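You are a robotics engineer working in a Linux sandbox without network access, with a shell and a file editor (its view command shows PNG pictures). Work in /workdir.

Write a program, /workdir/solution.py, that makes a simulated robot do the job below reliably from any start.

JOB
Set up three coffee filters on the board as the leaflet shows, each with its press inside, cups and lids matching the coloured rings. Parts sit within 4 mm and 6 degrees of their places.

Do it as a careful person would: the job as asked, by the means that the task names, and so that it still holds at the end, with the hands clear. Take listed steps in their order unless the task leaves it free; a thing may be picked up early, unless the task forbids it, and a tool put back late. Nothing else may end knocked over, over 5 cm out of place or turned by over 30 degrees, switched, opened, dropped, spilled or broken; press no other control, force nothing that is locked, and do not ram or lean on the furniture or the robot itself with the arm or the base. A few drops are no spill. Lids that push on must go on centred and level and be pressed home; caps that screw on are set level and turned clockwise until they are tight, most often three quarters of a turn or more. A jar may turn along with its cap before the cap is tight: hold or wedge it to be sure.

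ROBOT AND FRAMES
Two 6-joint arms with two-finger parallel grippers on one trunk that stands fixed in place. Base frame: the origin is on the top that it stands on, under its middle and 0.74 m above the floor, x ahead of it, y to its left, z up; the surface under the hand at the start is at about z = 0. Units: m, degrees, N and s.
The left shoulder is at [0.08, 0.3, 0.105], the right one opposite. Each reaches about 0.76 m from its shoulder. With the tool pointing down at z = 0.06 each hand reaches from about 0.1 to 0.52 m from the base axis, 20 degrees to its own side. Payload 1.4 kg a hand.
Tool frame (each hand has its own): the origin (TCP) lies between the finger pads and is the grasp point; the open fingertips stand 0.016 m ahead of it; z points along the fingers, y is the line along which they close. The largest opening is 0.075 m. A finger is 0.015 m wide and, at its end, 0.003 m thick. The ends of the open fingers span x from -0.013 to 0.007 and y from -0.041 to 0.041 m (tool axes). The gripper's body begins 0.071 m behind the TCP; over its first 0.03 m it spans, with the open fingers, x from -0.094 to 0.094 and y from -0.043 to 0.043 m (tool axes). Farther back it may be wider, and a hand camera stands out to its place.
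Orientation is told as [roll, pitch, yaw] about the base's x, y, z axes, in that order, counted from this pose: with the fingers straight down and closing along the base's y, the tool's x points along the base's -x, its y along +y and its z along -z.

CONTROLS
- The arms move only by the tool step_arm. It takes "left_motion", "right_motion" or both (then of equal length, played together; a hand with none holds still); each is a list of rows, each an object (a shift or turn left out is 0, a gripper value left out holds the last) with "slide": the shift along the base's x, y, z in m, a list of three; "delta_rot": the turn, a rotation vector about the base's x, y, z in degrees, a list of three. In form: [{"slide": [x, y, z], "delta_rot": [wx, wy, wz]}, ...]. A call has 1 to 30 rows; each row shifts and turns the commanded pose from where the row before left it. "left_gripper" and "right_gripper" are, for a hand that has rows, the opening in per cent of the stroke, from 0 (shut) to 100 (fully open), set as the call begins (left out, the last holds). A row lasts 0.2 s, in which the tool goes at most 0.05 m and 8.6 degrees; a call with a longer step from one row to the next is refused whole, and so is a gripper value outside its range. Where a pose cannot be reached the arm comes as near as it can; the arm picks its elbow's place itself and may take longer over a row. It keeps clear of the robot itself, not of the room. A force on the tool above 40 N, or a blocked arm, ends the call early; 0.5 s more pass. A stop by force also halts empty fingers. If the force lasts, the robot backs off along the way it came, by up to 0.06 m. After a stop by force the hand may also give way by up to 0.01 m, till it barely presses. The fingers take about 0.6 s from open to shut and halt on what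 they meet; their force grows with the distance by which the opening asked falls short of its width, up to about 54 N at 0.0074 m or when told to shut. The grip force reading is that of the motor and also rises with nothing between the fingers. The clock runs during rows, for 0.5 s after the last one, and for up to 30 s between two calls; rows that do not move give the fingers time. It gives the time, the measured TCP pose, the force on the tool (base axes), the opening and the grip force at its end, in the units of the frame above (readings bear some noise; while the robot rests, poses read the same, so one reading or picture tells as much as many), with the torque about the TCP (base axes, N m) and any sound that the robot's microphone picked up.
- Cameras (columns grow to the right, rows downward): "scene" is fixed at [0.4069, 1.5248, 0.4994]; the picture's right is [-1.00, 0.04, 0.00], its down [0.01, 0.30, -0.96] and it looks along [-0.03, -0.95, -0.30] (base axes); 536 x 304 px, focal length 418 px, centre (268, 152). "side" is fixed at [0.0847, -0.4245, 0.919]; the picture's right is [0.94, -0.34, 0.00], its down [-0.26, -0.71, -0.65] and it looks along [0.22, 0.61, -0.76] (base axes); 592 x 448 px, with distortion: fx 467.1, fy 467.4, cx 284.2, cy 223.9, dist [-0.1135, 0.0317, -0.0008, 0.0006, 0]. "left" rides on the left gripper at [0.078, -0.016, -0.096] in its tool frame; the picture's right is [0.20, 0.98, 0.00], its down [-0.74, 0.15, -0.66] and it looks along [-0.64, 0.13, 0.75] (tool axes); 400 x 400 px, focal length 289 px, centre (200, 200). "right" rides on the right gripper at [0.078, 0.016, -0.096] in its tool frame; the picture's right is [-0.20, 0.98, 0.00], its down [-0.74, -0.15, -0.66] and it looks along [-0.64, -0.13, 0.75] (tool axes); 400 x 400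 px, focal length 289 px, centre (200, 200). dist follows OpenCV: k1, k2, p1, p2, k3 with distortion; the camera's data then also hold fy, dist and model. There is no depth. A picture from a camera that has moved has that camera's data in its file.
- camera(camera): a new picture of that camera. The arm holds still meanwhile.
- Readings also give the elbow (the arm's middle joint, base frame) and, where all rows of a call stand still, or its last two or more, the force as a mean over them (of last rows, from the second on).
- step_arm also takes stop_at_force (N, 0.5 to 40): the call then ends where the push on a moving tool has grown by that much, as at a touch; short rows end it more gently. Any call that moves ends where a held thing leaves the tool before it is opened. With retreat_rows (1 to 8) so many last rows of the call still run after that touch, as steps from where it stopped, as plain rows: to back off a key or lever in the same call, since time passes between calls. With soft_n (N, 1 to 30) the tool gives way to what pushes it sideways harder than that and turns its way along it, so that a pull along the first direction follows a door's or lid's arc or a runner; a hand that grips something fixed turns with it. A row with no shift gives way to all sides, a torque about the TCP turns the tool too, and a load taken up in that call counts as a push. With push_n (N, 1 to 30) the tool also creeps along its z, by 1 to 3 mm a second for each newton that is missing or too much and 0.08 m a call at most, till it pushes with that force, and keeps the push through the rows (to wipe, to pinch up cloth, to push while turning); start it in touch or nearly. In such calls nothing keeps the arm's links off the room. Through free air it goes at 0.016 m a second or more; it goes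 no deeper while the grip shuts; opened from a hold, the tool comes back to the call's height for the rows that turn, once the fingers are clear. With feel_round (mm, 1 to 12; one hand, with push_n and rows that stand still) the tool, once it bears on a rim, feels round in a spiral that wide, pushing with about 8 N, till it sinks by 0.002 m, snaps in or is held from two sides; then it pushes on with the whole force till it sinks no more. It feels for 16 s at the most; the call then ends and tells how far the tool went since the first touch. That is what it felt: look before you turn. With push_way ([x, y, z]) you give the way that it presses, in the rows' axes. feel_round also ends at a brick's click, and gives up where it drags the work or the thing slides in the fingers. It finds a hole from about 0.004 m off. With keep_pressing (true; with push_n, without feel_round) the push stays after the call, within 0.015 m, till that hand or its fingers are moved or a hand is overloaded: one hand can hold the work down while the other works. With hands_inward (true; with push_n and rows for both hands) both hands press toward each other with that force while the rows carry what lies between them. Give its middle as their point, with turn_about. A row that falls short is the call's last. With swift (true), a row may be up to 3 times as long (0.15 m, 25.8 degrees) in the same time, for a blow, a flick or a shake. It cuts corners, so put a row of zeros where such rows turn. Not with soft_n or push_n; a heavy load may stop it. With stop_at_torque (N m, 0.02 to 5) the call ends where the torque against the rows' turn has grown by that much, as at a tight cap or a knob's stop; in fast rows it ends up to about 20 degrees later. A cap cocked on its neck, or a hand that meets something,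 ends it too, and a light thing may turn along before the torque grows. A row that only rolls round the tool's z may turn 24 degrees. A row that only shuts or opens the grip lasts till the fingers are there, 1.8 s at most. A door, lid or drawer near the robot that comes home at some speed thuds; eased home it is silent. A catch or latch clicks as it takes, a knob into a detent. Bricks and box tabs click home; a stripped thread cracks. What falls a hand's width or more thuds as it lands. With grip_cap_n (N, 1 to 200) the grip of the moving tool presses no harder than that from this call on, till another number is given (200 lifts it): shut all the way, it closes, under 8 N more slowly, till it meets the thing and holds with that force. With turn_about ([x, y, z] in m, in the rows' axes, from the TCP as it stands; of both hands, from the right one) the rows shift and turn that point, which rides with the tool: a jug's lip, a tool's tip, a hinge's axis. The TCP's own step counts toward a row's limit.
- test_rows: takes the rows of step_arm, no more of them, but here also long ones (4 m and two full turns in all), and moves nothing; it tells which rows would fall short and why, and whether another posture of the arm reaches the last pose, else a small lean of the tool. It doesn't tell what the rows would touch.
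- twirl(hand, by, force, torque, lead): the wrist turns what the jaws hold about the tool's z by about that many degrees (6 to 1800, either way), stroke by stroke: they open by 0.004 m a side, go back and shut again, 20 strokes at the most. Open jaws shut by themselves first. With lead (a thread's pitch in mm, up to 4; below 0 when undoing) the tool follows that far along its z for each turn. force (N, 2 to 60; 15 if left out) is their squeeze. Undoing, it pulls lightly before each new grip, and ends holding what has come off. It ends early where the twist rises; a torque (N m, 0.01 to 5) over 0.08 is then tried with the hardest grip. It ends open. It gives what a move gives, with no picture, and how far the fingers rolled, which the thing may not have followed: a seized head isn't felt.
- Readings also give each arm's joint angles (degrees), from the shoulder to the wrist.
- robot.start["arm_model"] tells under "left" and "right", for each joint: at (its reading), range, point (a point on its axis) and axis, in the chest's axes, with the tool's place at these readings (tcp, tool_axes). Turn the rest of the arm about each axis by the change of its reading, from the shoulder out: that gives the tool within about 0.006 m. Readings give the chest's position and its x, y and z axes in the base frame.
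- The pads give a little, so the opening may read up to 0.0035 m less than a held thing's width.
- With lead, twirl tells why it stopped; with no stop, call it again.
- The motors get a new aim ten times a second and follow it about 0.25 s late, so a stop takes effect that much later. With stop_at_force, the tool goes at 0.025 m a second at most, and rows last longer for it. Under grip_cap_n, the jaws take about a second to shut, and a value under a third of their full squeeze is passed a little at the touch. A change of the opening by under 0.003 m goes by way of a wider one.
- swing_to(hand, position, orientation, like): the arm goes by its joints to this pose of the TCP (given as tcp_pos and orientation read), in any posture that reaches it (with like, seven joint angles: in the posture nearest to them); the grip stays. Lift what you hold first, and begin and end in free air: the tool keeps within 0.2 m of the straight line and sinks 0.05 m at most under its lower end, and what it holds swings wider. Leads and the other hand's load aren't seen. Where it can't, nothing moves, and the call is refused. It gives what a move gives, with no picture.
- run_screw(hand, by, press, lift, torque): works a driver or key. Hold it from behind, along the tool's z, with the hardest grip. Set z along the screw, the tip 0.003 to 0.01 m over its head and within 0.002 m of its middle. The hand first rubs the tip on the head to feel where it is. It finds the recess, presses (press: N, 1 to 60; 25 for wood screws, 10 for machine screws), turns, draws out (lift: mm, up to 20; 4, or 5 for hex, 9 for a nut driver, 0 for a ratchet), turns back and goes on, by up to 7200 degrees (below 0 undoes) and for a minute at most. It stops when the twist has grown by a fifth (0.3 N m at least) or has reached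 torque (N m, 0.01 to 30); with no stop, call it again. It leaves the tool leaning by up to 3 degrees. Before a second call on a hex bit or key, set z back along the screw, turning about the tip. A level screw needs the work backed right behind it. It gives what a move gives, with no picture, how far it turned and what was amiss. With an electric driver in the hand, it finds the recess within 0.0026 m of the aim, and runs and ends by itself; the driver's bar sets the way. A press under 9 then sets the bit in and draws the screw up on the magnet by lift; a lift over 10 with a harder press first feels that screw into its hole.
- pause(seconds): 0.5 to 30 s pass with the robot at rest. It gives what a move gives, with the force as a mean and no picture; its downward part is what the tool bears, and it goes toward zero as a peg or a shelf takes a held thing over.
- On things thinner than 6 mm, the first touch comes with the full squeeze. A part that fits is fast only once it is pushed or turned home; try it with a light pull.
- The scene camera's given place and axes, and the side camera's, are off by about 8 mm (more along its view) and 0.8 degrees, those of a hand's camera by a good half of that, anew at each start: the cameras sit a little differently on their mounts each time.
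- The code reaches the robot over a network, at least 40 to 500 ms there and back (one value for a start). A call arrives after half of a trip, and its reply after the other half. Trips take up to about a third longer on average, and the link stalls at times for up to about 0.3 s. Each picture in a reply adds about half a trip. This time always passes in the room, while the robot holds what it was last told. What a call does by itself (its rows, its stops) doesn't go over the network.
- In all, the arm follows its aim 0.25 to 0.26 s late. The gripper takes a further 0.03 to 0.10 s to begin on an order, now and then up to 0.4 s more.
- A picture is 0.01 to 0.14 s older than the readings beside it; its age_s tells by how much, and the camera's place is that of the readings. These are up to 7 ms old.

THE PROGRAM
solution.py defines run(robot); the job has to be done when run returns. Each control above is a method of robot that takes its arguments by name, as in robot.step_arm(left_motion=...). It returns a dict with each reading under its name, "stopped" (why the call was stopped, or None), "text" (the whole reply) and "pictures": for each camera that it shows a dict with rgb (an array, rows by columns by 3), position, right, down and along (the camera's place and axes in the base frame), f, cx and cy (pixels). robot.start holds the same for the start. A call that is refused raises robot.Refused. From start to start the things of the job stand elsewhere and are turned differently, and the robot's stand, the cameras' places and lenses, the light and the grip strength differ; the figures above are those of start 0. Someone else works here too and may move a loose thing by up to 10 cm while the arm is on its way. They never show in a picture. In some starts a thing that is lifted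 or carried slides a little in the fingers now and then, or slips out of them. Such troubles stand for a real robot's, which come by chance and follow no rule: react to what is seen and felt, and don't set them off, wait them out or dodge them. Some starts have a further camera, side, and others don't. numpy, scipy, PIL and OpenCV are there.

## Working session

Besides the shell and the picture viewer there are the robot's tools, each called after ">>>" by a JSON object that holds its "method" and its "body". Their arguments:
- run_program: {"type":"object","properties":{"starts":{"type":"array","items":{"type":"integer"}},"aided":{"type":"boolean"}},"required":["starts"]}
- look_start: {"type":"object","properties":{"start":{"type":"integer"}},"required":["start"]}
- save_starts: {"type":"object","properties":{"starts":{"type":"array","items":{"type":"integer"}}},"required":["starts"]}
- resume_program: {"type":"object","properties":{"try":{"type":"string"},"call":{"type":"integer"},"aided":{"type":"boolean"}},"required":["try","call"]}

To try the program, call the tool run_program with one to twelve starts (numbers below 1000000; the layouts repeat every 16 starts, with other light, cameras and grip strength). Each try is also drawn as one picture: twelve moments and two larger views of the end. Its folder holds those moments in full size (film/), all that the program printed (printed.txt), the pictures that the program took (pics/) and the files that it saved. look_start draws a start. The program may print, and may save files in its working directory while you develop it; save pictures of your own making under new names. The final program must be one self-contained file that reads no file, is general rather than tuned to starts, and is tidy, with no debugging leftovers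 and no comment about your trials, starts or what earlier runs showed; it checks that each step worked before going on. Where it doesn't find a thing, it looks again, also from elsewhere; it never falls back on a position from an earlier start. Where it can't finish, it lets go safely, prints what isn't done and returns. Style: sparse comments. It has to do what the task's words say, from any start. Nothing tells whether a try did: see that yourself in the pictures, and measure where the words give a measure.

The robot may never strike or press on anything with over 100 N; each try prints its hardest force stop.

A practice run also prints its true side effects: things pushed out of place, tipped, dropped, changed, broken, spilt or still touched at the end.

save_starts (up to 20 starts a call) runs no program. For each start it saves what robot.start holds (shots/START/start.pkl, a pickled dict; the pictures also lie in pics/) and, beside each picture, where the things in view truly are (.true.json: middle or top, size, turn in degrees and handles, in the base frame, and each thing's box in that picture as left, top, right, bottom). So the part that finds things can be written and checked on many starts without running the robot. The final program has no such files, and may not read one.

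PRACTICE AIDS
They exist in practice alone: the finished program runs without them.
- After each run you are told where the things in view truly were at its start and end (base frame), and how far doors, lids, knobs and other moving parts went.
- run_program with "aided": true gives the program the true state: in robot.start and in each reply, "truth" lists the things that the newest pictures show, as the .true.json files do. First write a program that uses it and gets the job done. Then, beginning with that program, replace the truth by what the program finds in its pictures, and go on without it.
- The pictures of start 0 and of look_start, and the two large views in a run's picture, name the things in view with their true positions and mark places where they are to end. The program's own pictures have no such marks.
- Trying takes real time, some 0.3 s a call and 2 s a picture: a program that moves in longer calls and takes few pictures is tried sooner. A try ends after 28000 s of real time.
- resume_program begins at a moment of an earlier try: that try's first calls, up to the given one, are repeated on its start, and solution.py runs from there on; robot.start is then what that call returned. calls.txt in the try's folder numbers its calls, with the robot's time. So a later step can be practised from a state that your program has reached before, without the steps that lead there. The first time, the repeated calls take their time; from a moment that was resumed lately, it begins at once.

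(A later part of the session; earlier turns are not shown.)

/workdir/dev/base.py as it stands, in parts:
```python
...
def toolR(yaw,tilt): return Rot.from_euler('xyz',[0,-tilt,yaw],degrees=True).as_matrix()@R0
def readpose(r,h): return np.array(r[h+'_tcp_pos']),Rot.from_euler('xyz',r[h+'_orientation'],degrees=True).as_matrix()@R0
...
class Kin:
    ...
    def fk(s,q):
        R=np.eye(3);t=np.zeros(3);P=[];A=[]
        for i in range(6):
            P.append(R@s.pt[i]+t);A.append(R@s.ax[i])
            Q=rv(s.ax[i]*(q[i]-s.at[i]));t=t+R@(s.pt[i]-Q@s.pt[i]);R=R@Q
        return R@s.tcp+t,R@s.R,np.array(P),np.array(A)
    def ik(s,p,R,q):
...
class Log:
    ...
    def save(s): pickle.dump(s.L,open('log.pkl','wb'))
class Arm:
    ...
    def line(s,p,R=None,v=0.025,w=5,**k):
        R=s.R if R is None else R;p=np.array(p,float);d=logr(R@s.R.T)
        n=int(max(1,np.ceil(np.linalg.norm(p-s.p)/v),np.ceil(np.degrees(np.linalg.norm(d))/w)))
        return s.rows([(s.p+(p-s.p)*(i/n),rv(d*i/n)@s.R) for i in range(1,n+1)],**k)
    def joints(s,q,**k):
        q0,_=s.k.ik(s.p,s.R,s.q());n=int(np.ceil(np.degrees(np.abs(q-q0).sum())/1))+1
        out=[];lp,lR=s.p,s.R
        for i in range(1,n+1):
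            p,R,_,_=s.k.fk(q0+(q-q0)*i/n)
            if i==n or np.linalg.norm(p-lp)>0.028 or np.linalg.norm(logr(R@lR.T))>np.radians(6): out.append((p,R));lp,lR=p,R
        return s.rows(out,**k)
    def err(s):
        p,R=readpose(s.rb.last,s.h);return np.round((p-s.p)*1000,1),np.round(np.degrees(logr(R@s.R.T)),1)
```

```bash
cd /workdir; cat > dev/t1.py <<'E'
exec(open('dev/base.py').read())
from scipy.optimize import minimize
d=pickle.load(open('shots/0/start.pkl','rb'))
for h in ('left','right'):
    k=Kin(d,h);p,R=readpose(d,h);c=d['pictures'][h]
    cp=R.T@(c['position']-p);cR=R.T@np.array([c['right'],c['down'],c['along']]).T
    print(h,cp,cR.T.round(4))
    print(k.rng*57.3)
    for lean in (0,10,20,30):
      for r in (0.2,0.3,0.4):
        best=None
        for sg in (1,-1):
            def cam(q):
                p,R,_,_=k.fk(np.r_[0,q]);return p+R@cp,R@cR,p
            def cost(q):
                c,C,p=cam(q);rr=c[:2]-k.pt[0,:2];u=rr/np.linalg.norm(rr)
                want=np.r_[u*np.sin(np.radians(lean)),-np.cos(np.radians(lean))]
                return -c[2]+30*np.sum((C[:,2]-want)**2)+30*(np.linalg.norm(rr)-r)**2
            res=minimize(cost,np.radians([0,60,70,90+30*sg,100*sg]),bounds=[(a+0.06,b-0.06) for a,b in k.rng[1:]])
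            c,C,p=cam(res.x);print(lean,r,sg,np.degrees(res.x).round(),c.round(3),C[:,2].round(2),C[:,1].round(2),p.round(3))
E
python3 dev/t1.py
```

```text
left [ 0.07853447 -0.01514447 -0.09714084] [[ 2.002e-01  9.798e-01 -3.000e-04]
 [-7.385e-01  1.506e-01 -6.572e-01]
 [-6.438e-01  1.319e-01  7.538e-01]]
[[-148.01090189  173.01274342]
 [ -88.0064822   118.00869204]
 [   2.00014732  175.01289074]
 [ -88.0064822    88.0064822 ]
 [   2.00014732  178.01311173]
 [-118.00869204  118.00869204]]
0 0.2 1 [-34. 107.  85.  55. 115.] [0.233 0.174 0.416] [ 0.01 -0.   -1.  ] [-0.48  0.88 -0.01] [0.236 0.171 0.29 ]
0 0.2 -1 [ -32.  119.   85.  131. -115.] [0.226 0.434 0.359] [ 0.01  0.   -1.  ] [-0.17 -0.99 -0.  ] [0.226 0.438 0.234]
0 0.3 1 [-10.  82.  85.  55. 115.] [0.336 0.174 0.458] [ 0.01 -0.   -1.  ] [-0.48  0.88 -0.  ] [0.339 0.171 0.332]
0 0.3 -1 [  -8.   94.   85.  130. -115.] [0.331 0.434 0.397] [ 0.  0. -1.] [-0.17 -0.99 -0.  ] [0.331 0.438 0.271]
0 0.4 1 [ 12.  61.  85.  55. 115.] [0.436 0.174 0.456] [ 0. -0. -1.] [-0.48  0.88 -0.  ] [0.439 0.171 0.33 ]
0 0.4 -1 [  15.   72.   85.  130. -115.] [0.432 0.434 0.391] [ 0.  0. -1.] [-0.17 -0.99 -0.  ] [0.432 0.438 0.265]
10 0.2 1 [-29.  93.  85.  48. 115.] [0.231 0.175 0.484] [ 0.15 -0.11 -0.98] [-0.42  0.89 -0.16] [0.252 0.159 0.361]
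10 0.2 -1 [ -29.  108.   85.  137. -115.] [0.227 0.431 0.42 ] [ 0.14  0.11 -0.98] [-0.14 -0.98 -0.13] [0.244 0.448 0.296]
10 0.3 1 [ -5.  68.  85.  50. 115.] [0.334 0.175 0.516] [ 0.16 -0.07 -0.98] [-0.44  0.89 -0.14] [0.357 0.163 0.393]
10 0.3 -1 [  -5.   83.   85.  135. -115.] [0.331 0.432 0.452] [ 0.16  0.08 -0.98] [-0.15 -0.98 -0.1 ] [0.351 0.446 0.329]
10 0.4 1 [ 17.  46.  85.  51. 115.] [0.434 0.175 0.506] [ 0.17 -0.06 -0.98] [-0.45  0.89 -0.13] [0.458 0.165 0.382]
10 0.4 -1 [  17.   60.   85.  134. -115.] [0.431 0.433 0.441] [ 0.17  0.06 -0.98] [-0.15 -0.98 -0.09] [0.452 0.444 0.318]
20 0.2 1 [-21.  76.  85.  42. 115.] [0.229 0.178 0.549] [ 0.28 -0.2  -0.94] [-0.33  0.9  -0.29] [0.267 0.15  0.433]
20 0.2 -1 [ -24.   94.   85.  143. -115.] [0.228 0.426 0.482] [ 0.28  0.21 -0.94] [-0.08 -0.97 -0.24] [0.262 0.456 0.364]
20 0.3 1 [  2.  52.  85.  46. 115.] [0.333 0.176 0.567] [ 0.32 -0.14 -0.94] [-0.36  0.89 -0.26] [0.374 0.155 0.45 ]
20 0.3 -1 [  -0.   69.   85.  139. -115.] [0.331 0.429 0.505] [ 0.31  0.15 -0.94] [-0.1  -0.98 -0.19] [0.37  0.452 0.387]
20 0.4 1 [ 24.  30.  85.  48. 115.] [0.432 0.175 0.544] [ 0.33 -0.11 -0.94] [-0.38  0.89 -0.24] [0.475 0.159 0.427]
20 0.4 -1 [  22.   46.   85.  137. -115.] [0.43  0.431 0.485] [ 0.33  0.12 -0.94] [-0.11 -0.98 -0.16] [0.471 0.449 0.367]
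30 0.2 1 [-85.   5. -85.  43. 102.] [-0.406  0.17   0.073] [-0.52 -0.15 -0.84] [-0.3   0.95  0.02] [-0.47   0.148 -0.034]
30 0.2 -1 [ -17.   78.   85.  148. -115.] [0.227 0.421 0.54 ] [ 0.41  0.3  -0.86] [ 0.01 -0.95 -0.32] [0.278 0.462 0.432]
30 0.3 1 [-85.   5. -85.  42. 100.] [-0.409  0.169  0.074] [-0.5  -0.14 -0.85] [-0.29  0.96  0.01] [-0.47   0.148 -0.033]
30 0.3 -1 [   6.   53.   85.  143. -115.] [0.33  0.426 0.55 ] [ 0.46  0.21 -0.86] [-0.03 -0.97 -0.25] [0.386 0.457 0.442]
30 0.4 1 [-85.   5. -85.  43.  99.] [-0.411  0.169  0.076] [-0.49 -0.14 -0.86] [-0.27  0.96  0.  ] [-0.471  0.148 -0.033]
30 0.4 -1 [  13.   69.   65.  141. -109.] [0.406 0.43  0.452] [ 0.47  0.18 -0.86] [ 0.01 -0.98 -0.2 ] [0.465 0.456 0.344]
right [ 0.07815531  0.01714205 -0.0964381 ] [[-0.2046  0.9789  0.    ]
 [-0.7371 -0.154  -0.658 ]
 [-0.644  -0.1347  0.7531]]
[[-148.01090189  173.01274342]
 [ -88.0064822   118.00869204]
 [   2.00014732  175.01289074]
 [ -88.0064822    88.0064822 ]
 [   2.00014732  178.01311173]
 [-118.00869204  118.00869204]]
0 0.2 1 [-35. 107.  85.  55. 115.] [ 0.234 -0.175  0.416] [ 0.01  0.   -1.  ] [-0.48 -0.88 -0.01] [ 0.235 -0.171  0.291]
0 0.2 -1 [ -32.  118.   85.  131. -115.] [ 0.225 -0.435  0.359] [ 0.01 -0.   -1.  ] [-0.17  0.99 -0.  ] [ 0.227 -0.439  0.234]
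0 0.3 1 [-10.  83.  85.  55. 115.] [ 0.336 -0.175  0.458] [ 0.01  0.   -1.  ] [-0.48 -0.88 -0.  ] [ 0.338 -0.171  0.333]
0 0.3 -1 [  -7.   94.   85.  131. -115.] [ 0.33  -0.435  0.396] [ 0. -0. -1.] [-0.17  0.99 -0.  ] [ 0.332 -0.439  0.271]
0 0.4 1 [ 11.  61.  85.  55. 115.] [ 0.436 -0.175  0.457] [ 0.  0. -1.] [-0.48 -0.87 -0.  ] [ 0.438 -0.171  0.332]
0 0.4 -1 [  15.   72.   85.  131. -115.] [ 0.431 -0.435  0.389] [ 0. -0. -1.] [-0.17  0.99 -0.  ] [ 0.433 -0.439  0.264]
10 0.2 1 [-29.  93.  85.  48. 115.] [ 0.232 -0.176  0.484] [ 0.15  0.1  -0.98] [-0.43 -0.89 -0.16] [ 0.251 -0.16   0.361]
10 0.2 -1 [ -29.  107.   85.  137. -115.] [ 0.226 -0.432  0.419] [ 0.14 -0.11 -0.98] [-0.13  0.98 -0.13] [ 0.245 -0.449  0.296]
10 0.3 1 [-10.  74.  84.  51. 115.] [ 0.315 -0.175  0.511] [ 0.16  0.07 -0.98] [-0.44 -0.89 -0.13] [ 0.336 -0.164  0.388]
10 0.3 -1 [  -5.   83.   85.  135. -115.] [ 0.331 -0.433  0.451] [ 0.16 -0.08 -0.98] [-0.14  0.98 -0.1 ] [ 0.352 -0.446  0.329]
10 0.4 1 [ 16.  46.  85.  51. 115.] [ 0.435 -0.175  0.506] [ 0.17  0.06 -0.98] [-0.45 -0.88 -0.13] [ 0.456 -0.165  0.384]
10 0.4 -1 [  17.   60.   85.  134. -115.] [ 0.431 -0.434  0.44 ] [ 0.17 -0.06 -0.98] [-0.15  0.99 -0.09] [ 0.453 -0.444  0.317]
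20 0.2 1 [-21.  77.  85.  42. 115.] [ 0.23  -0.179  0.55 ] [ 0.28  0.2  -0.94] [-0.34 -0.89 -0.29] [ 0.266 -0.15   0.433]
20 0.2 -1 [ -29.  107.   84.  145. -105.] [ 0.198 -0.428  0.435] [ 0.25 -0.23 -0.94] [ 0.03  0.97 -0.23] [ 0.231 -0.46   0.318]
20 0.3 1 [-85.   5. -85.  43.  86.] [-0.436 -0.165  0.084] [-0.36  0.1  -0.93] [-0.12 -0.99 -0.06] [-0.482 -0.149 -0.031]
20 0.3 -1 [  -2.   71.   84.  139. -115.] [ 0.32  -0.43   0.503] [ 0.31 -0.16 -0.94] [-0.09  0.98 -0.19] [ 0.36  -0.453  0.386]
20 0.4 1 [ 23.  30.  85.  48. 115.] [ 0.432 -0.176  0.545] [ 0.33  0.11 -0.94] [-0.39 -0.89 -0.24] [ 0.474 -0.159  0.428]
20 0.4 -1 [  22.   46.   85.  137. -115.] [ 0.43  -0.432  0.483] [ 0.33 -0.12 -0.94] [-0.11  0.98 -0.16] [ 0.472 -0.449  0.366]
30 0.2 1 [-85.   5. -85.  42. 101.] [-0.405 -0.17   0.072] [-0.52  0.15 -0.84] [-0.3  -0.95  0.02] [-0.47  -0.148 -0.033]
30 0.2 -1 [ -16.   78.   85.  148. -115.] [ 0.227 -0.422  0.539] [ 0.41 -0.3  -0.86] [ 0.01  0.95 -0.32] [ 0.279 -0.462  0.432]
30 0.3 1 [-85.   5. -85.  42. 100.] [-0.408 -0.169  0.073] [-0.5   0.14 -0.85] [-0.29 -0.96  0.01] [-0.471 -0.148 -0.033]
30 0.3 -1 [   6.   53.   85.  143. -115.] [ 0.329 -0.427  0.548] [ 0.46 -0.21 -0.86] [-0.02  0.97 -0.25] [ 0.387 -0.457  0.441]
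30 0.4 1 [-85.   5. -85.  42.  99.] [-0.41  -0.169  0.075] [-0.49  0.14 -0.86] [-0.27 -0.96  0.  ] [-0.472 -0.148 -0.032]
30 0.4 -1 [  24.   35.   84.  140. -115.] [ 0.411 -0.429  0.523] [ 0.48 -0.17 -0.86] [-0.05  0.98 -0.21] [ 0.472 -0.453  0.416]
```

```bash
cd /workdir; cat > dev/e2.py <<'E'
def run(robot):
    rb=Log(robot);a=Arm(rb,'left');b=Arm(rb,'right')
    def shot(c='left'):
        r=rb.camera(camera=c);print(len(rb.L)-1,c,a.err(),rb.last['left_joint angles'],rb.last['stopped'])
    def go(arm,p,R,**k):
        q,e=arm.k.ik(np.array(p),R,arm.q())
        if e>1e-3: print('no ik',p,e);return False
        arm.joints(q,**k);return True
    B=np.array([0.06,0.3])
    def radial(p): return np.degrees(np.arctan2(p[1]-B[1],p[0]-B[0]))
    a.joints(np.radians([0,0,80,80,90,0]))
    for q in ([-35,-5,68,84,50,114],[-35,15,50,84,50,114],[-5,15,50,84,50,114],[20,-5,68,84,50,114],[45,-5,68,84,50,114],[45,-25,90,84,50,114],[10,-25,90,84,50,114],[-25,-25,90,84,50,114],[-20,-5,83,84,135,-114],[15,-5,83,84,135,-114],[50,-5,83,84,135,-114],[75,-25,105,84,135,-114]):
        a.joints(np.radians(q));shot()
    a.joints(np.radians([20,0,80,80,90,0]))
    # gripper views
    go(a,[0.33,0.12,0.2],toolR(0,15))
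    b.joints(np.radians([0,0,80,80,90,0]))
    go(b,[0.30,-0.13,0.27],toolR(75,49));shot('right')
    go(a,[0.33,0.12,0.17],toolR(-85,0));shot('right')
    a.line(a.p,grip=0,still=3);shot('right');shot()
    a.line(a.p,grip=50,still=3);shot()
    a.line(a.p,grip=100,still=3)
    go(a,[0.33,0.12,0.17],toolR(0,0));shot('right')
    b.joints(np.radians([0,0,80,80,90,0]))
    for (x,y),zs,ts in (((0.223,0.058),(0.16,0.10),(0,25)),((0.219,0.21),(0.1,0.05),(0,25)),((0.299,0.34),(0.1,0.05),(0,25)),((0.385,0.209),(0.14,0.08),(0,25)),((0.412,0.58),(0.14,0.11),(10,30)),((0.465,0.471),(0.1,0.05),(10,30)),((0.638,0.337),(0.17,0.14),(45,60))):
        yaw=radial((x,y))
        for t in ts:
            for z in zs:
                back=-0.03 if z==zs[1] and t==ts[0] else 0
                if go(a,[x+back*np.cos(np.radians(yaw)),y+back*np.sin(np.radians(yaw)),z],toolR(yaw,t)): shot()
        go(a,[x,y,0.2],toolR(yaw,max(ts)+5))
    rb.save()
E
cat dev/base.py dev/e2.py > solution.py
```

```text
(no output)
```

>>> {"method": "run_program", "body": {"starts": [0], "aided": true}}

```text
start 0: the program ran to its end; ended at 111 s after 101 calls; force stops 0; side effects: none; picture: runs/004_start0/film.png
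truly, at the start (base frame, m): milk glass middle [0.412, 0.58, 0.038], turned -125.0 degrees; red filter cup middle [0.223, 0.058, 0.029], turned -134.0 degrees; filter press middle [0.299, 0.34, 0.014], turned -118.0 degrees; red filter lid middle [0.219, 0.21, 0.014], turned -133.0 degrees; milk glass middle [0.262, -0.047, 0.038], turned -143.0 degrees; gold filter cup middle [0.638, 0.337, 0.029], turned -161.0 degrees; filter press middle [0.264, 0.269, 0.014], turned -139.0 degrees; gold filter lid middle [0.163, 0.125, 0.014], turned -125.0 degrees; milk glass middle [0.531, 0.382, 0.038], turned -145.0 degrees; green filter cup middle [0.127, -0.067, 0.029], turned -144.0 degrees; filter press middle [0.342, 0.411, 0.014], turned -119.0 degrees; green filter lid middle [0.465, 0.471, 0.014], turned -138.0 degrees; coffee board middle [0.385, 0.209, 0.016], turned -135.0 degrees; condensed milk tin middle [0.364, -0.421, 0.043], turned -117.0 degrees; roast coffee tin middle [0.293, -0.491, 0.043], turned -113.0 degrees; leaflet middle [0.676, 0.03, 0.133], turned -139.0 degrees
truly, at the end (base frame, m): milk glass middle [0.412, 0.58, 0.038], turned -125.0 degrees; red filter cup middle [0.223, 0.058, 0.029], turned -134.0 degrees; filter press middle [0.299, 0.34, 0.014], turned -118.0 degrees; red filter lid middle [0.219, 0.21, 0.014], turned -133.0 degrees; milk glass middle [0.262, -0.047, 0.038], turned -143.0 degrees; gold filter cup middle [0.638, 0.337, 0.029], turned -161.0 degrees; filter press middle [0.264, 0.269, 0.014], turned -139.0 degrees; gold filter lid middle [0.163, 0.125, 0.014], turned -125.0 degrees; milk glass middle [0.531, 0.382, 0.038], turned -145.0 degrees; green filter cup middle [0.127, -0.067, 0.029], turned -144.0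 degrees; filter press middle [0.342, 0.411, 0.014], turned -119.0 degrees; green filter lid middle [0.465, 0.471, 0.014], turned -138.0 degrees; condensed milk tin middle [0.364, -0.421, 0.043], turned -117.0 degrees; roast coffee tin middle [0.293, -0.491, 0.043], turned -113.0 degrees; coffee board middle [0.385, 0.209, 0.016], turned -135.0 degrees; leaflet middle [0.676, 0.03, 0.133], turned -139.0 degrees
 -14.1, 0.0, 133.6, 60.7, 90.3, -0.1] None
55 left (array([0.3, 0.6, 1. ]), array([ 0.5,  0.4, -0.1])) [29.6, -34.2, 0.0, 134.6, 55.2, 90.2, -0.2] None
57 left (array([ 0.6,  0.8, 44. ]), array([ 0.4,  0.3, -0. ])) [29.4, -34.4, 0.0, 136.3, 53.5, 90.1, -0.2] None
60 left (array([-3.6, -2.2, 44.9]), array([-0. ,  0.1, -0.2])) [-9.2, 2.4, 0.0, 97.7, 80.0, 90.0, 0.1] None
62 left (array([ 2.7, -0.8, 45. ]), array([-0. ,  0.3, -0.1])) [-9.2, -2.2, 0.0, 113.7, 68.8, 90.0, 0.1] None
64 left (array([ 0.1, -0.3, 42.9]), array([-0. ,  0.6, -0.1])) [-9.3, -19.4, 0.0, 117.3, 57.8, 90.2, 0.1] None
66 left (array([-0.2, -0.3, 45.2]), array([ 0.1,  0.3, -0. ])) [-9.3, -19.8, 0.0, 128.5, 46.7, 90.2, 0.1] None
69 left (array([-23.2,  54.9,  77.6]), array([ -2.1, -11.1,   8.8])) [6.9, 10.3, 0.0, 70.7, 87.6, 90.2, 0.1] None
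71 left (array([-22. ,  52.4,  75. ]), array([ -1.9, -10.5,   9. ])) [6.5, 1.0, 0.0, 95.8, 72.6, 90.1, -0.1] None
73 left (array([-21.3,  54.5,  75.5]), array([-5.4, -9.3,  8.4])) [4.4, -12.4, 0.0, 99.1, 58.3, 85.4, -0.5] None
75 left (array([-20.3,  54.8,  76.6]), array([-5.6, -9.4,  8.5])) [4.3, -14.7, 0.0, 114.5, 45.1, 85.3, -0.5] None
no ik [np.float64(0.412), np.float64(0.58), 0.14] 0.0371241516554523
78 left (array([-21.7,  55.8,  79. ]), array([ 6.6, -9.7,  8.5])) [-46.6, 32.7, 0.0, 47.4, 78.3, 88.5, 0.9] None
80 left (array([-20.9,  56.9,  71.7]), array([  3.8, -10.3,   8.2])) [-46.9, 19.6, 0.0, 68.1, 52.1, 86.5, 2.2] None
82 left (array([-21.1,  57.4,  72. ]), array([  3.6, -10.3,   8.2])) [-47.1, 18.2, 0.0, 76.9, 44.8, 86.2, 2.2] None
85 left (array([-20.9,  56.9,  80.5]), array([  3.6, -11.5,   9.3])) [-31.5, 32.9, 0.0, 49.1, 76.1, 88.3, 1.3] None
87 left (array([-19.5,  55.4,  73.4]), array([  3.1, -10.2,   9.1])) [-31.8, 22.9, 0.0, 77.4, 59.2, 88.2, 0.7] None
89 left (array([-21.1,  56.6,  72.4]), array([  1. , -10.8,   8.2])) [-32.3, 11.8, 0.0, 87.2, 40.9, 85.9, 1.3] None
91 left (array([-21.7,  57.4,  73.3]), array([  1. , -10.9,   8.3])) [-32.5, 11.8, 0.0, 98.5, 29.5, 85.8, 1.4] None
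94 left (array([-24.6,  58.6,  78.1]), array([ -5. , -11.2,   7. ])) [-11.5, 29.8, 0.0, 54.2, 40.4, 85.3, 4.4] None
96 left (array([-18.6,  57.2,  71.4]), array([ -5. , -10.6,   7.2])) [-11.7, 21.4, 0.0, 74.7, 28.9, 85.3, 4.4] None
98 left (array([-19.6,  58.2,  70. ]), array([ -6.4, -10.6,   5.7])) [-11.7, 18.7, 0.0, 83.2, 8.3, 84.5, 6.1] None
100 left (array([-19.4,  56.5,  71.7]), array([ -6.5, -10.9,   5.4])) [-11.6, 18.7, 0.0, 89.9, 1.2, 84.6, 6.1] None
```

```bash
cd /workdir; cat > dev/v.py <<'E'
import sys,pickle,numpy as np,cv2
from PIL import Image
def montage(ims,n,path,labels=None):
    H=max(i.shape[0] for i in ims);W=max(i.shape[1] for i in ims)
    M=np.zeros((H*((len(ims)+n-1)//n),W*n,3),np.uint8)
    for k,i in enumerate(ims):
        i=np.ascontiguousarray(i).copy()
        if labels: cv2.putText(i,str(labels[k]),(5,20),0,0.6,(255,0,255),2)
        M[(k//n)*H:(k//n)*H+i.shape[0],(k%n)*W:(k%n)*W+i.shape[1]]=i
    Image.fromarray(M).save(path)
E
python3 - <<'E'
import sys;sys.path.insert(0,'dev')
from v import *
L=pickle.load(open('runs/004_start0/log.pkl','rb'))
for i,(n,k,r) in enumerate(L):
    if n=='step_arm':
        ex=[l for l in r['text'].split('\n') if not l.split(':')[0].startswith(('left_','right_','chest','time','left joints','right joints'))]
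        if ex or r['stopped']: print(i,r['stopped'],ex,r['left_joint angles'])
P=[(i,list(r['pictures'].values())[0]['rgb']) for i,(n,k,r) in enumerate(L) if n=='camera']
print([p[0] for p in P])
montage([p[1] for p in P[:12]],4,'view/a.png',[p[0] for p in P[:12]])
montage([p[1] for p in P[12:28]],4,'view/b.png',[p[0] for p in P[12:28]])
E
sed 's/array//g' runs/004_start0/printed.txt | head -26
```

```text
56 None ["left hand out of reach, approached as far as the arm can: row 1 (row 1: the arm would meet the robot's body; short by 0.019 m and 0.0 degrees)"] [29.4, -34.4, 0.0, 136.3, 53.5, 90.1, -0.2]
68 None ['left hand out of reach, approached as far as the arm can: row 5 (row 5: joint 4 at its end (1 is at the shoulder); short by 0.024 m and 5.0 degrees)'] [6.9, 10.3, 0.0, 70.7, 87.6, 90.2, 0.1]
[3, 5, 7, 9, 11, 13, 15, 17, 20, 22, 24, 26, 31, 32, 34, 35, 37, 39, 42, 44, 46, 48, 51, 53, 55, 57, 60, 62, 64, 66, 69, 71, 73, 75, 78, 80, 82, 85, 87, 89, 91, 94, 96, 98, 100]
3 left (([ 2.6,  0.9, -3.2]), ([ 0.4,  0.4, -0.2])) [-34.8, -4.5, 0.0, 67.9, 83.9, 50.5, 113.5] None
5 left (([-2.7, -2. ,  0.1]), ([ 0.3, -0.1, -0. ])) [-35.0, 14.0, 0.0, 51.2, 83.6, 50.1, 113.9] None
7 left (([ 0.5,  0.4, -0. ]), ([-0.1,  0. , -0. ])) [-5.1, 15.1, 0.0, 49.9, 84.0, 49.8, 114.0] None
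9 left (([ 2. , -0.7, -0.5]), ([-0.4,  0.3,  0. ])) [19.9, -4.7, 0.0, 68.0, 83.7, 49.6, 114.1] None
11 left (([ 0.4,  0.2, -0. ]), ([-0.1,  0.1,  0.1])) [44.9, -4.9, 0.0, 68.0, 84.0, 49.8, 113.9] None
13 left (([ 1.2, -1.3,  2.4]), ([-0.3, -0.3, -0.1])) [44.8, -24.5, 0.0, 89.4, 84.0, 49.8, 113.6] None
15 left (([ 0.8, -1.1,  0.5]), ([0.1, 0.1, 0.2])) [10.5, -24.9, 0.0, 89.8, 83.8, 50.4, 114.7] None
17 left (([ 0.4, -0.8, -0.9]), ([0.2, 0.1, 0.1])) [-24.5, -25.2, 0.0, 90.3, 83.6, 50.4, 114.5] None
20 left (([-1.5, -1.1, -1.9]), ([-0.3, -0. ,  0.4])) [-19.9, -5.1, 0.0, 83.2, 84.5, 134.8, -113.2] None
22 left (([ 0.3,  0.6, -1.7]), ([-0.4,  0.3,  0. ])) [14.8, -5.0, 0.0, 83.0, 84.0, 134.5, -114.2] None
24 left (([ 0.1,  1.3, -0.9]), ([0. , 0.4, 0.1])) [49.7, -5.1, 0.0, 83.1, 84.1, 134.7, -114.3] None
26 left (([-0.3, -1.8,  0.9]), ([-0.1,  0.1, -0.1])) [75.2, -24.7, 0.0, 104.6, 84.1, 134.9, -113.9] None
31 right (([-1.4,  0.4,  1.4]), ([-0.4, -0.1, -0.2])) [33.7, 10.1, 0.0, 75.1, 82.0, 98.0, 32.6] None
no ik [0.33, 0.12, 0.17] 0.0062664046467849855
32 right (([-1.4,  0.4,  1.4]), ([-0.4, -0.1, -0.2])) [33.7, 10.1, 0.0, 75.1, 82.0, 98.0, 32.6] None
34 right (([-1.2,  0.1,  1.5]), ([-0.1, -0.2, -0.3])) [33.8, 10.2, 0.0, 74.9, 82.1, 98.2, 32.6] None
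35 left (([-1.2,  0.1,  1.5]), ([-0.1, -0.2, -0.3])) [33.8, 10.2, 0.0, 74.9, 82.1, 98.2, 32.6] None
37 left (([-1.3,  0.1,  1.1]), ([-0.1,  0. , -0.3])) [33.8, 10.3, 0.0, 74.9, 82.1, 98.1, 32.6] None
no ik [0.33, 0.12, 0.17] 0.010740574503515158
39 right (([-1.2,  0.1,  1.2]), ([-0.1, -0.1, -0.3])) [33.8, 10.3, 0.0, 74.8, 82.1, 98.1, 32.6] None
42 left (([1.6, 0.5, 3. ]), ([-0.2, -0.5,  0.6])) [55.8, 14.5, 0.0, 79.4, 85.7, 90.3, 0.4] None
44 left (([ 1.5, -0.8,  1.1]), ([0.6, 0.2, 0.4])) [56.0, 8.4, 0.0, 101.1, 71.1, 90.2, 0.4] None
46 left (([ 0.1,  0.8, -0.3]), ([0.3, 0.2, 0.1])) [56.0, -8.5, 0.0, 105.4, 58.5, 90.0, 0.1] None
48 left (([ 0. , -0.4,  2.3]), ([-0.2, -0.1,  0.1])) [56.1, -8.9, 0.0, 118.9, 44.8, 90.1, 0.2] None
51 left (([ 1.3, -0.8,  2.4]), ([-0.3, -0.9, -0.1])) [29.7, -10.2, 0.0, 118.9, 70.4, 90.2, 0.1] None
53 left (([1.5, 0. , 2.6]), ([ 0.3, -0.1, -0.1])) [29.5, -14.1, 0.0, 133.6, 60.7, 90.3, -0.1] None
```

View /workdir/view/a.png

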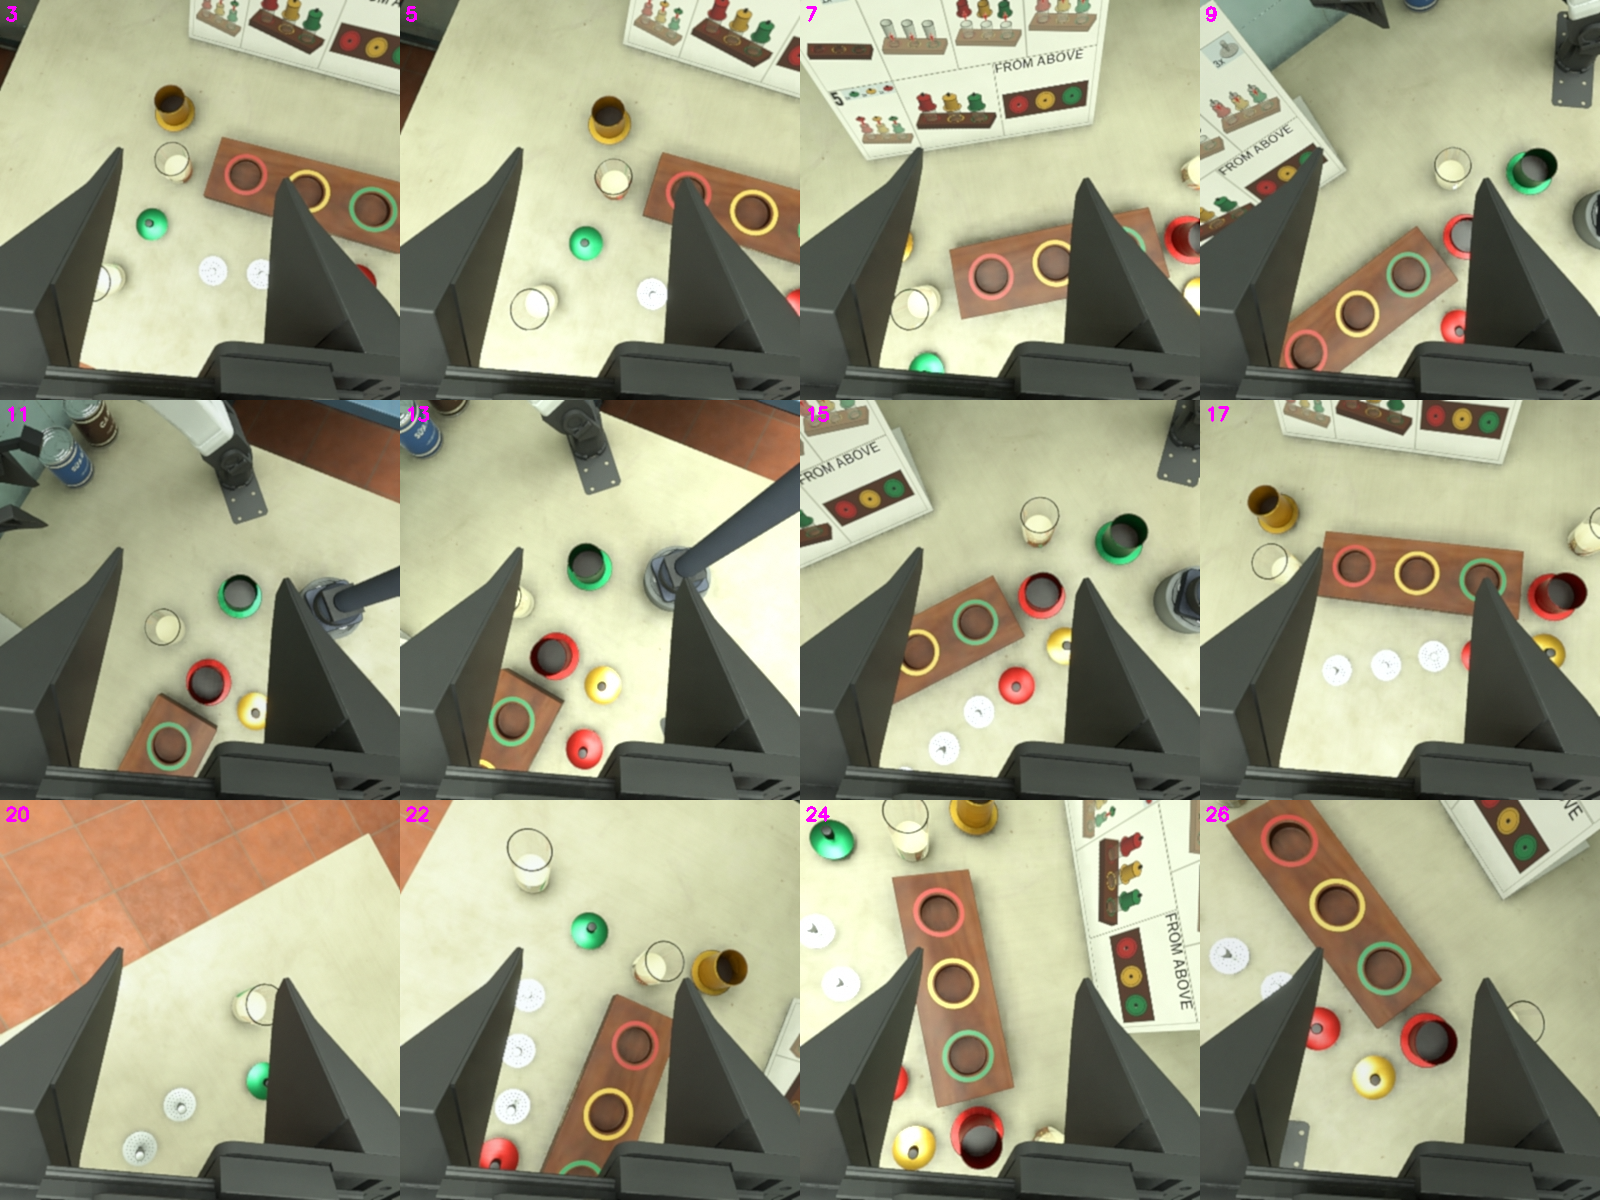

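View /workdir/view/b.png

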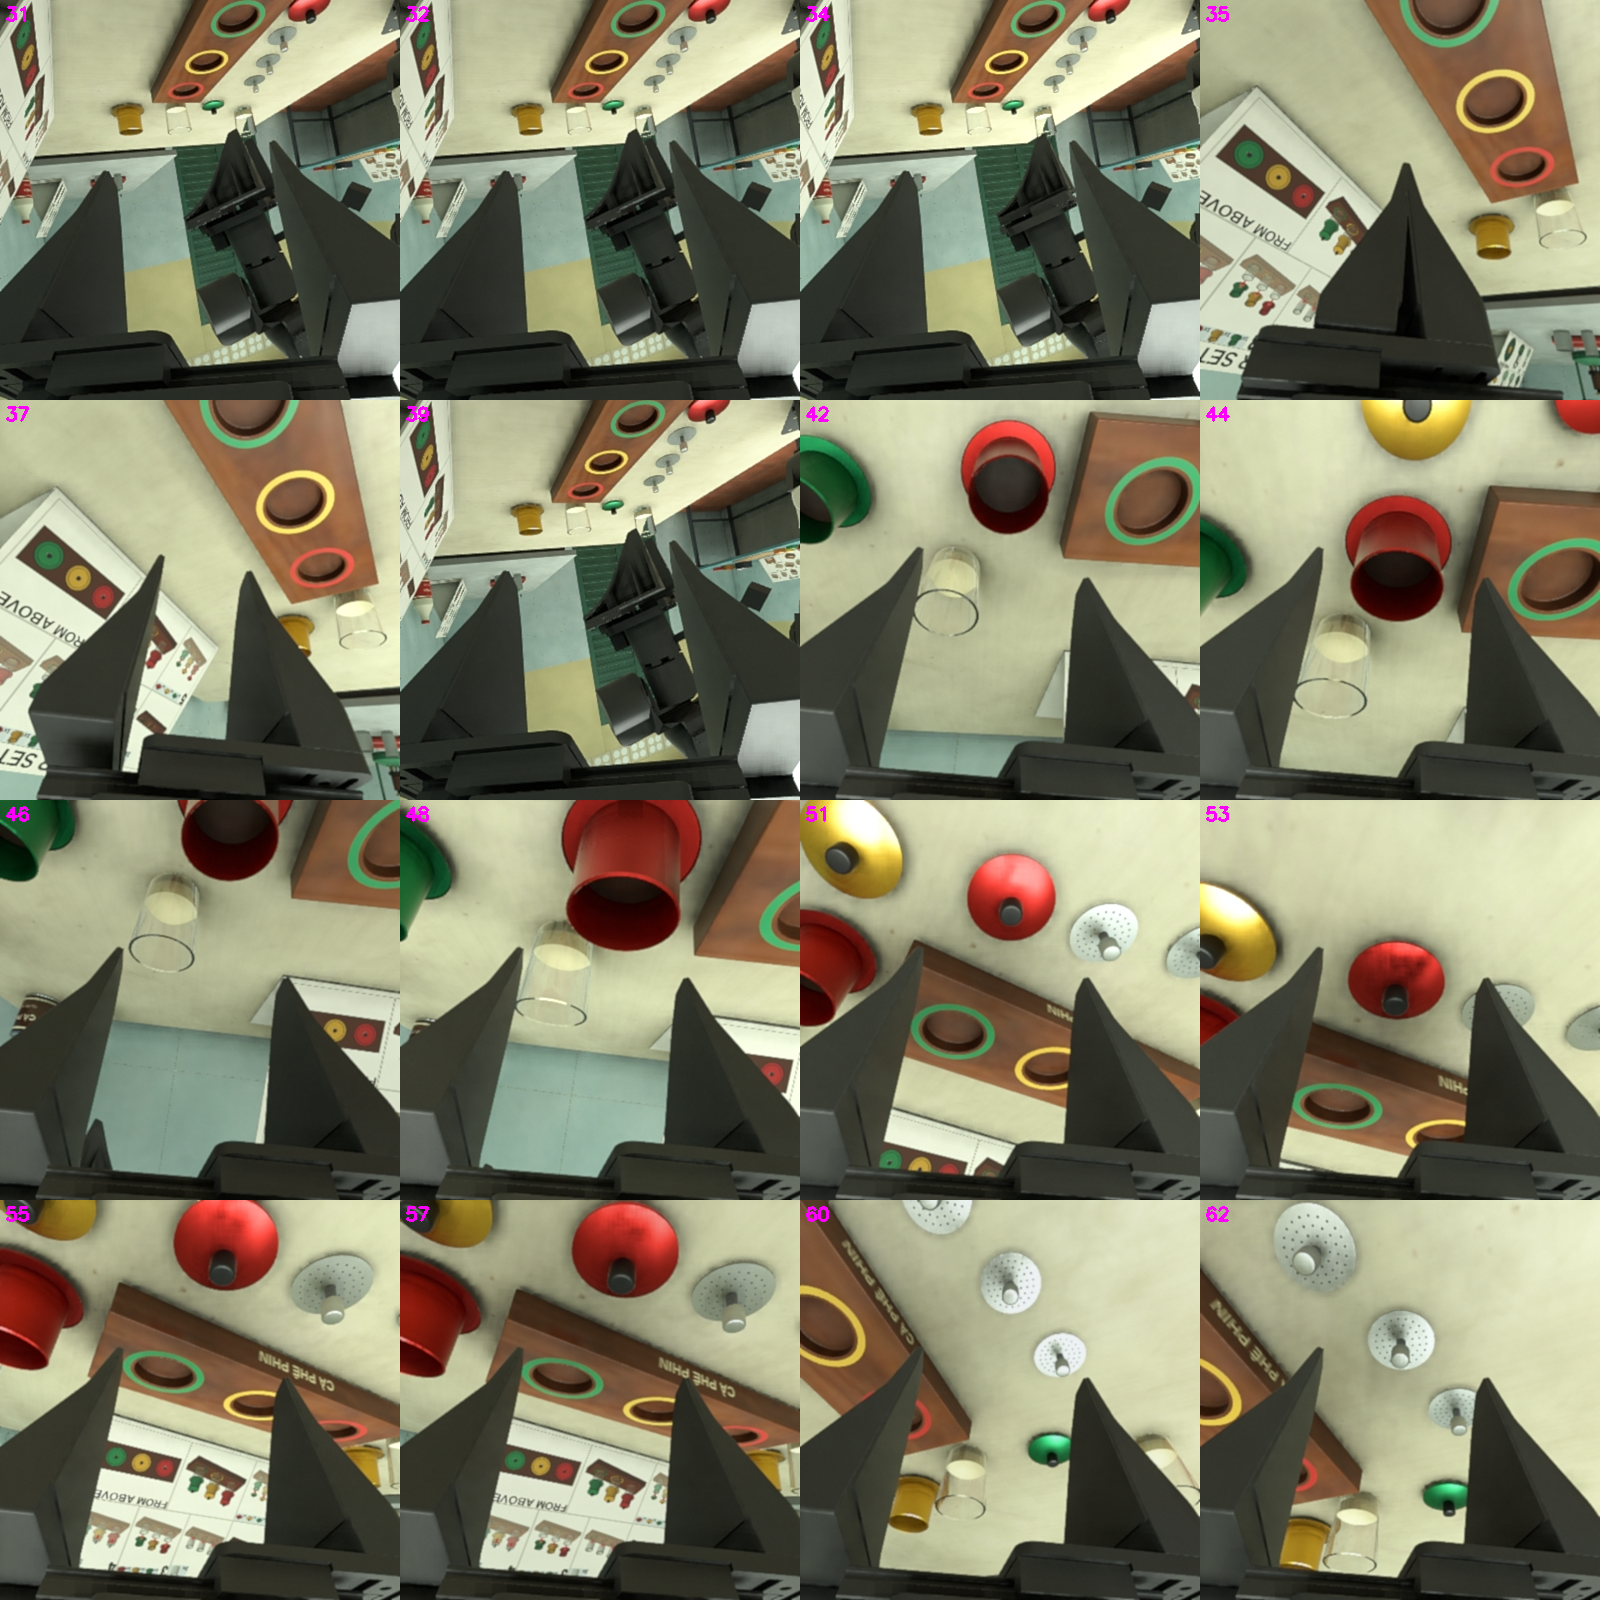

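```bash
cd /workdir; python3 - <<'E'
import sys;sys.path.insert(0,'dev')
from v import *
L=pickle.load(open('runs/004_start0/log.pkl','rb'))
P=[(i,list(r['pictures'].values())[0]['rgb'][::-1,::-1]) for i,(n,k,r) in enumerate(L) if n=='camera']
montage([p[1] for p in P[29:]],4,'view/a.png',[p[0] for p in P[29:]])
print(L[3][2]['truth'].keys() if isinstance(L[3][2]['truth'],dict) else L[3][2]['truth'][:2])
E
```

```text
[{'name': 'milk glass', 'centre': [0.412, 0.58, 0.038], 'size': [0.059, 0.059, 0.075], 'yaw': -125.0, 'tilt': 0, 'foot_top_z': [0.0, 0.075]}, {'name': 'red filter cup', 'centre': [0.223, 0.058, 0.029], 'size': [0.078, 0.078, 0.058], 'yaw': -134.0, 'tilt': 0, 'foot_top_z': [0.0, 0.058]}]
```

View /workdir/view/a.png

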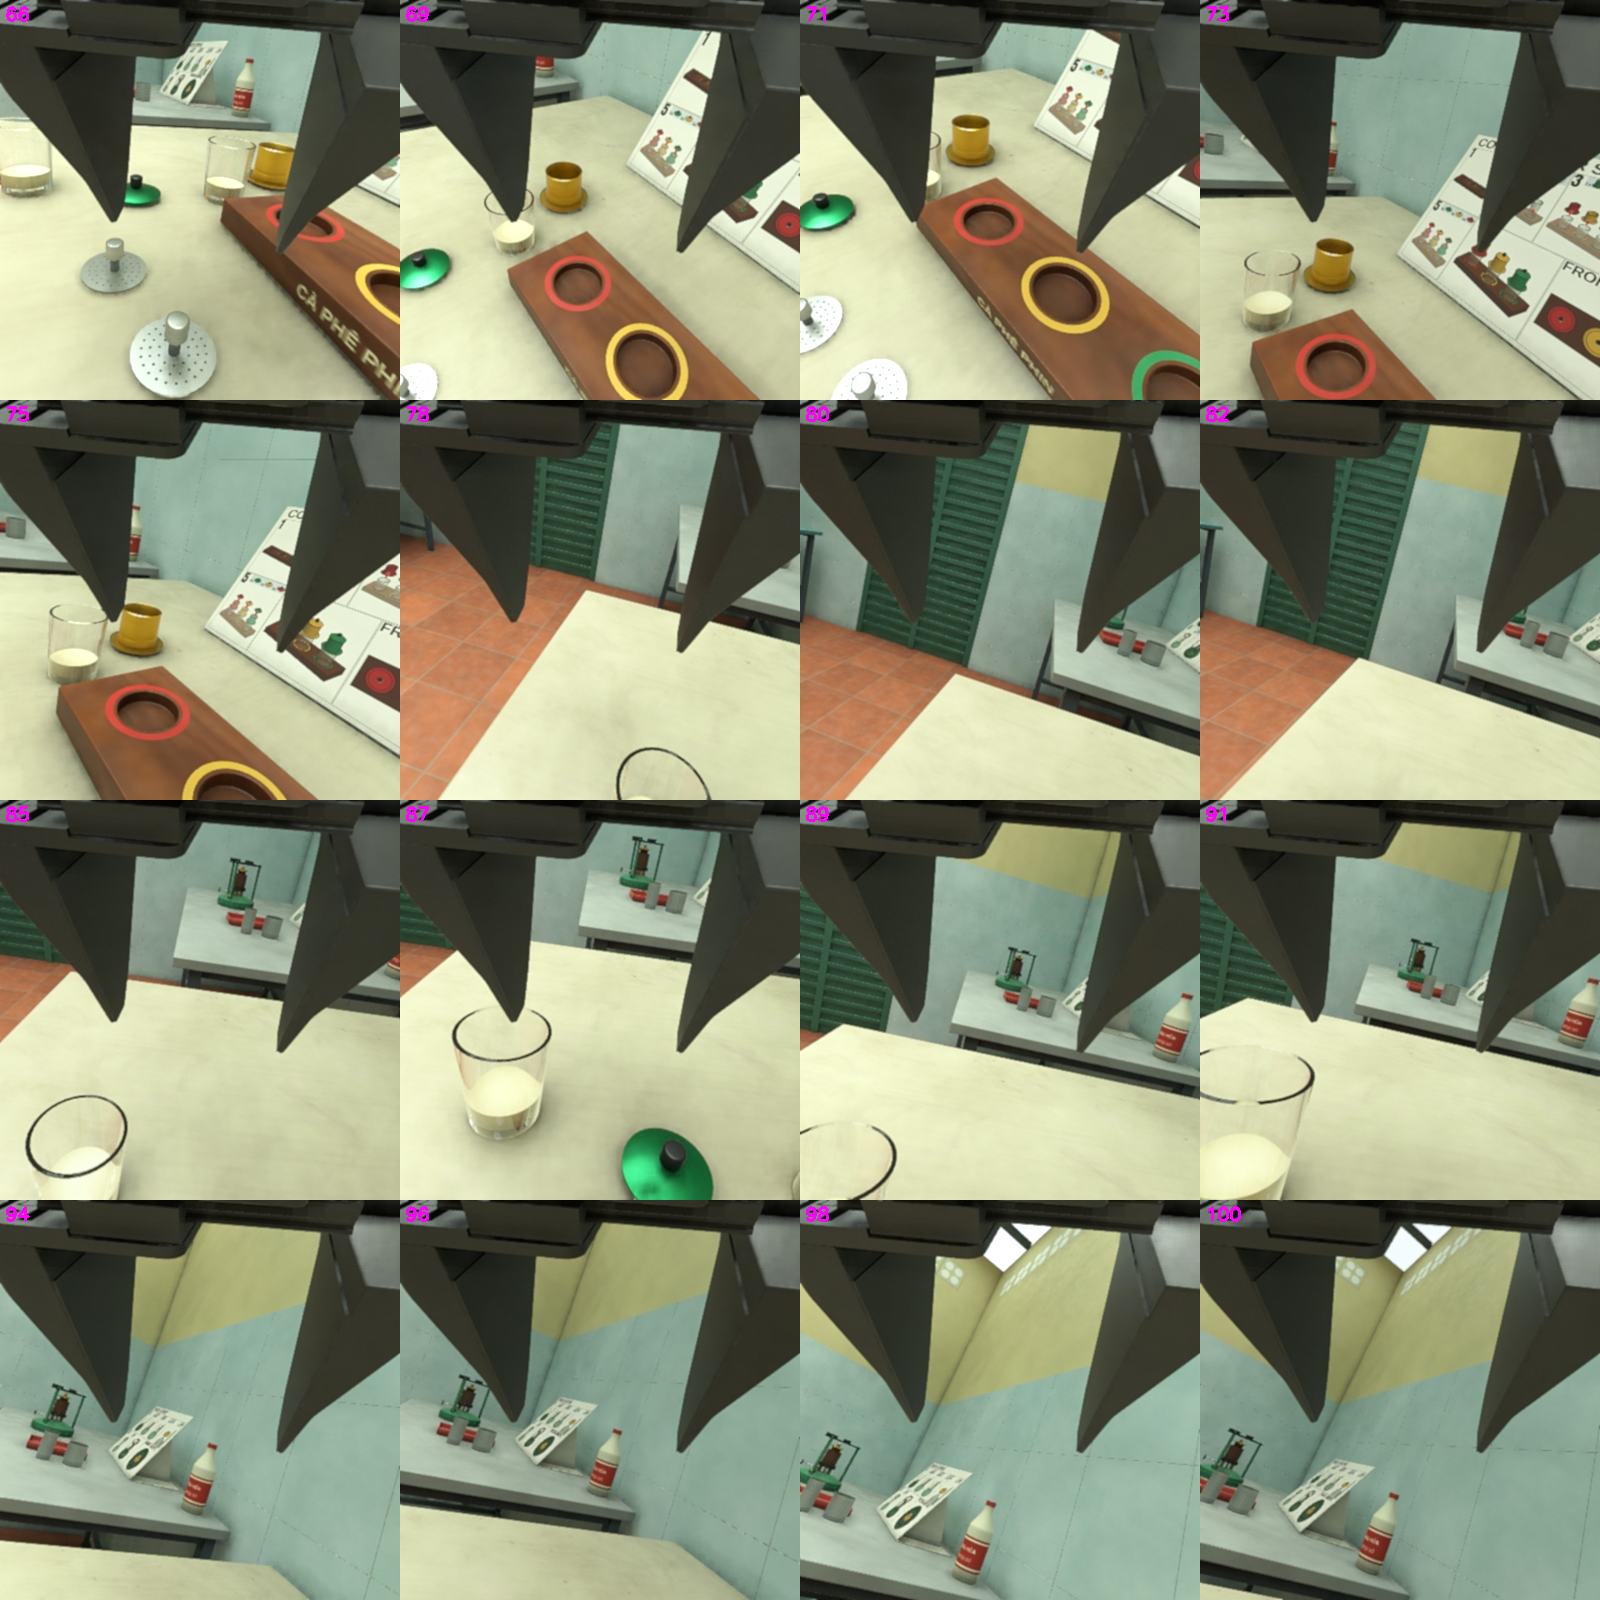

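```bash
cd /workdir; cat > dev/t2.py <<'E'
import sys;sys.path.insert(0,'dev')
from v import *
L=pickle.load(open('runs/004_start0/log.pkl','rb'))
def crop(i,x,y,s,f):
    im=list(L[i][2]['pictures'].values())[0]['rgb'][::-1,::-1]
    return cv2.resize(im[max(0,y-s):y+s,max(0,x-s):x+s],(2*s*f,2*s*f),interpolation=cv2.INTER_CUBIC)
ims=[crop(66,173,345,50,4),crop(66,113,265,40,5),crop(55,173,350,50,4),crop(66,142,190,25,8),crop(48,168,320,80,2),crop(66,270,165,33,6),crop(87,100,275,80,2),crop(66,228,168,40,5),crop(55,350,280,50,4),crop(71,265,295,50,4),crop(87,267,360,40,5),crop(66,30,160,40,5)]
montage(ims,4,'view/a.png')
E
python3 dev/t2.py
```

```text
(no output)
```

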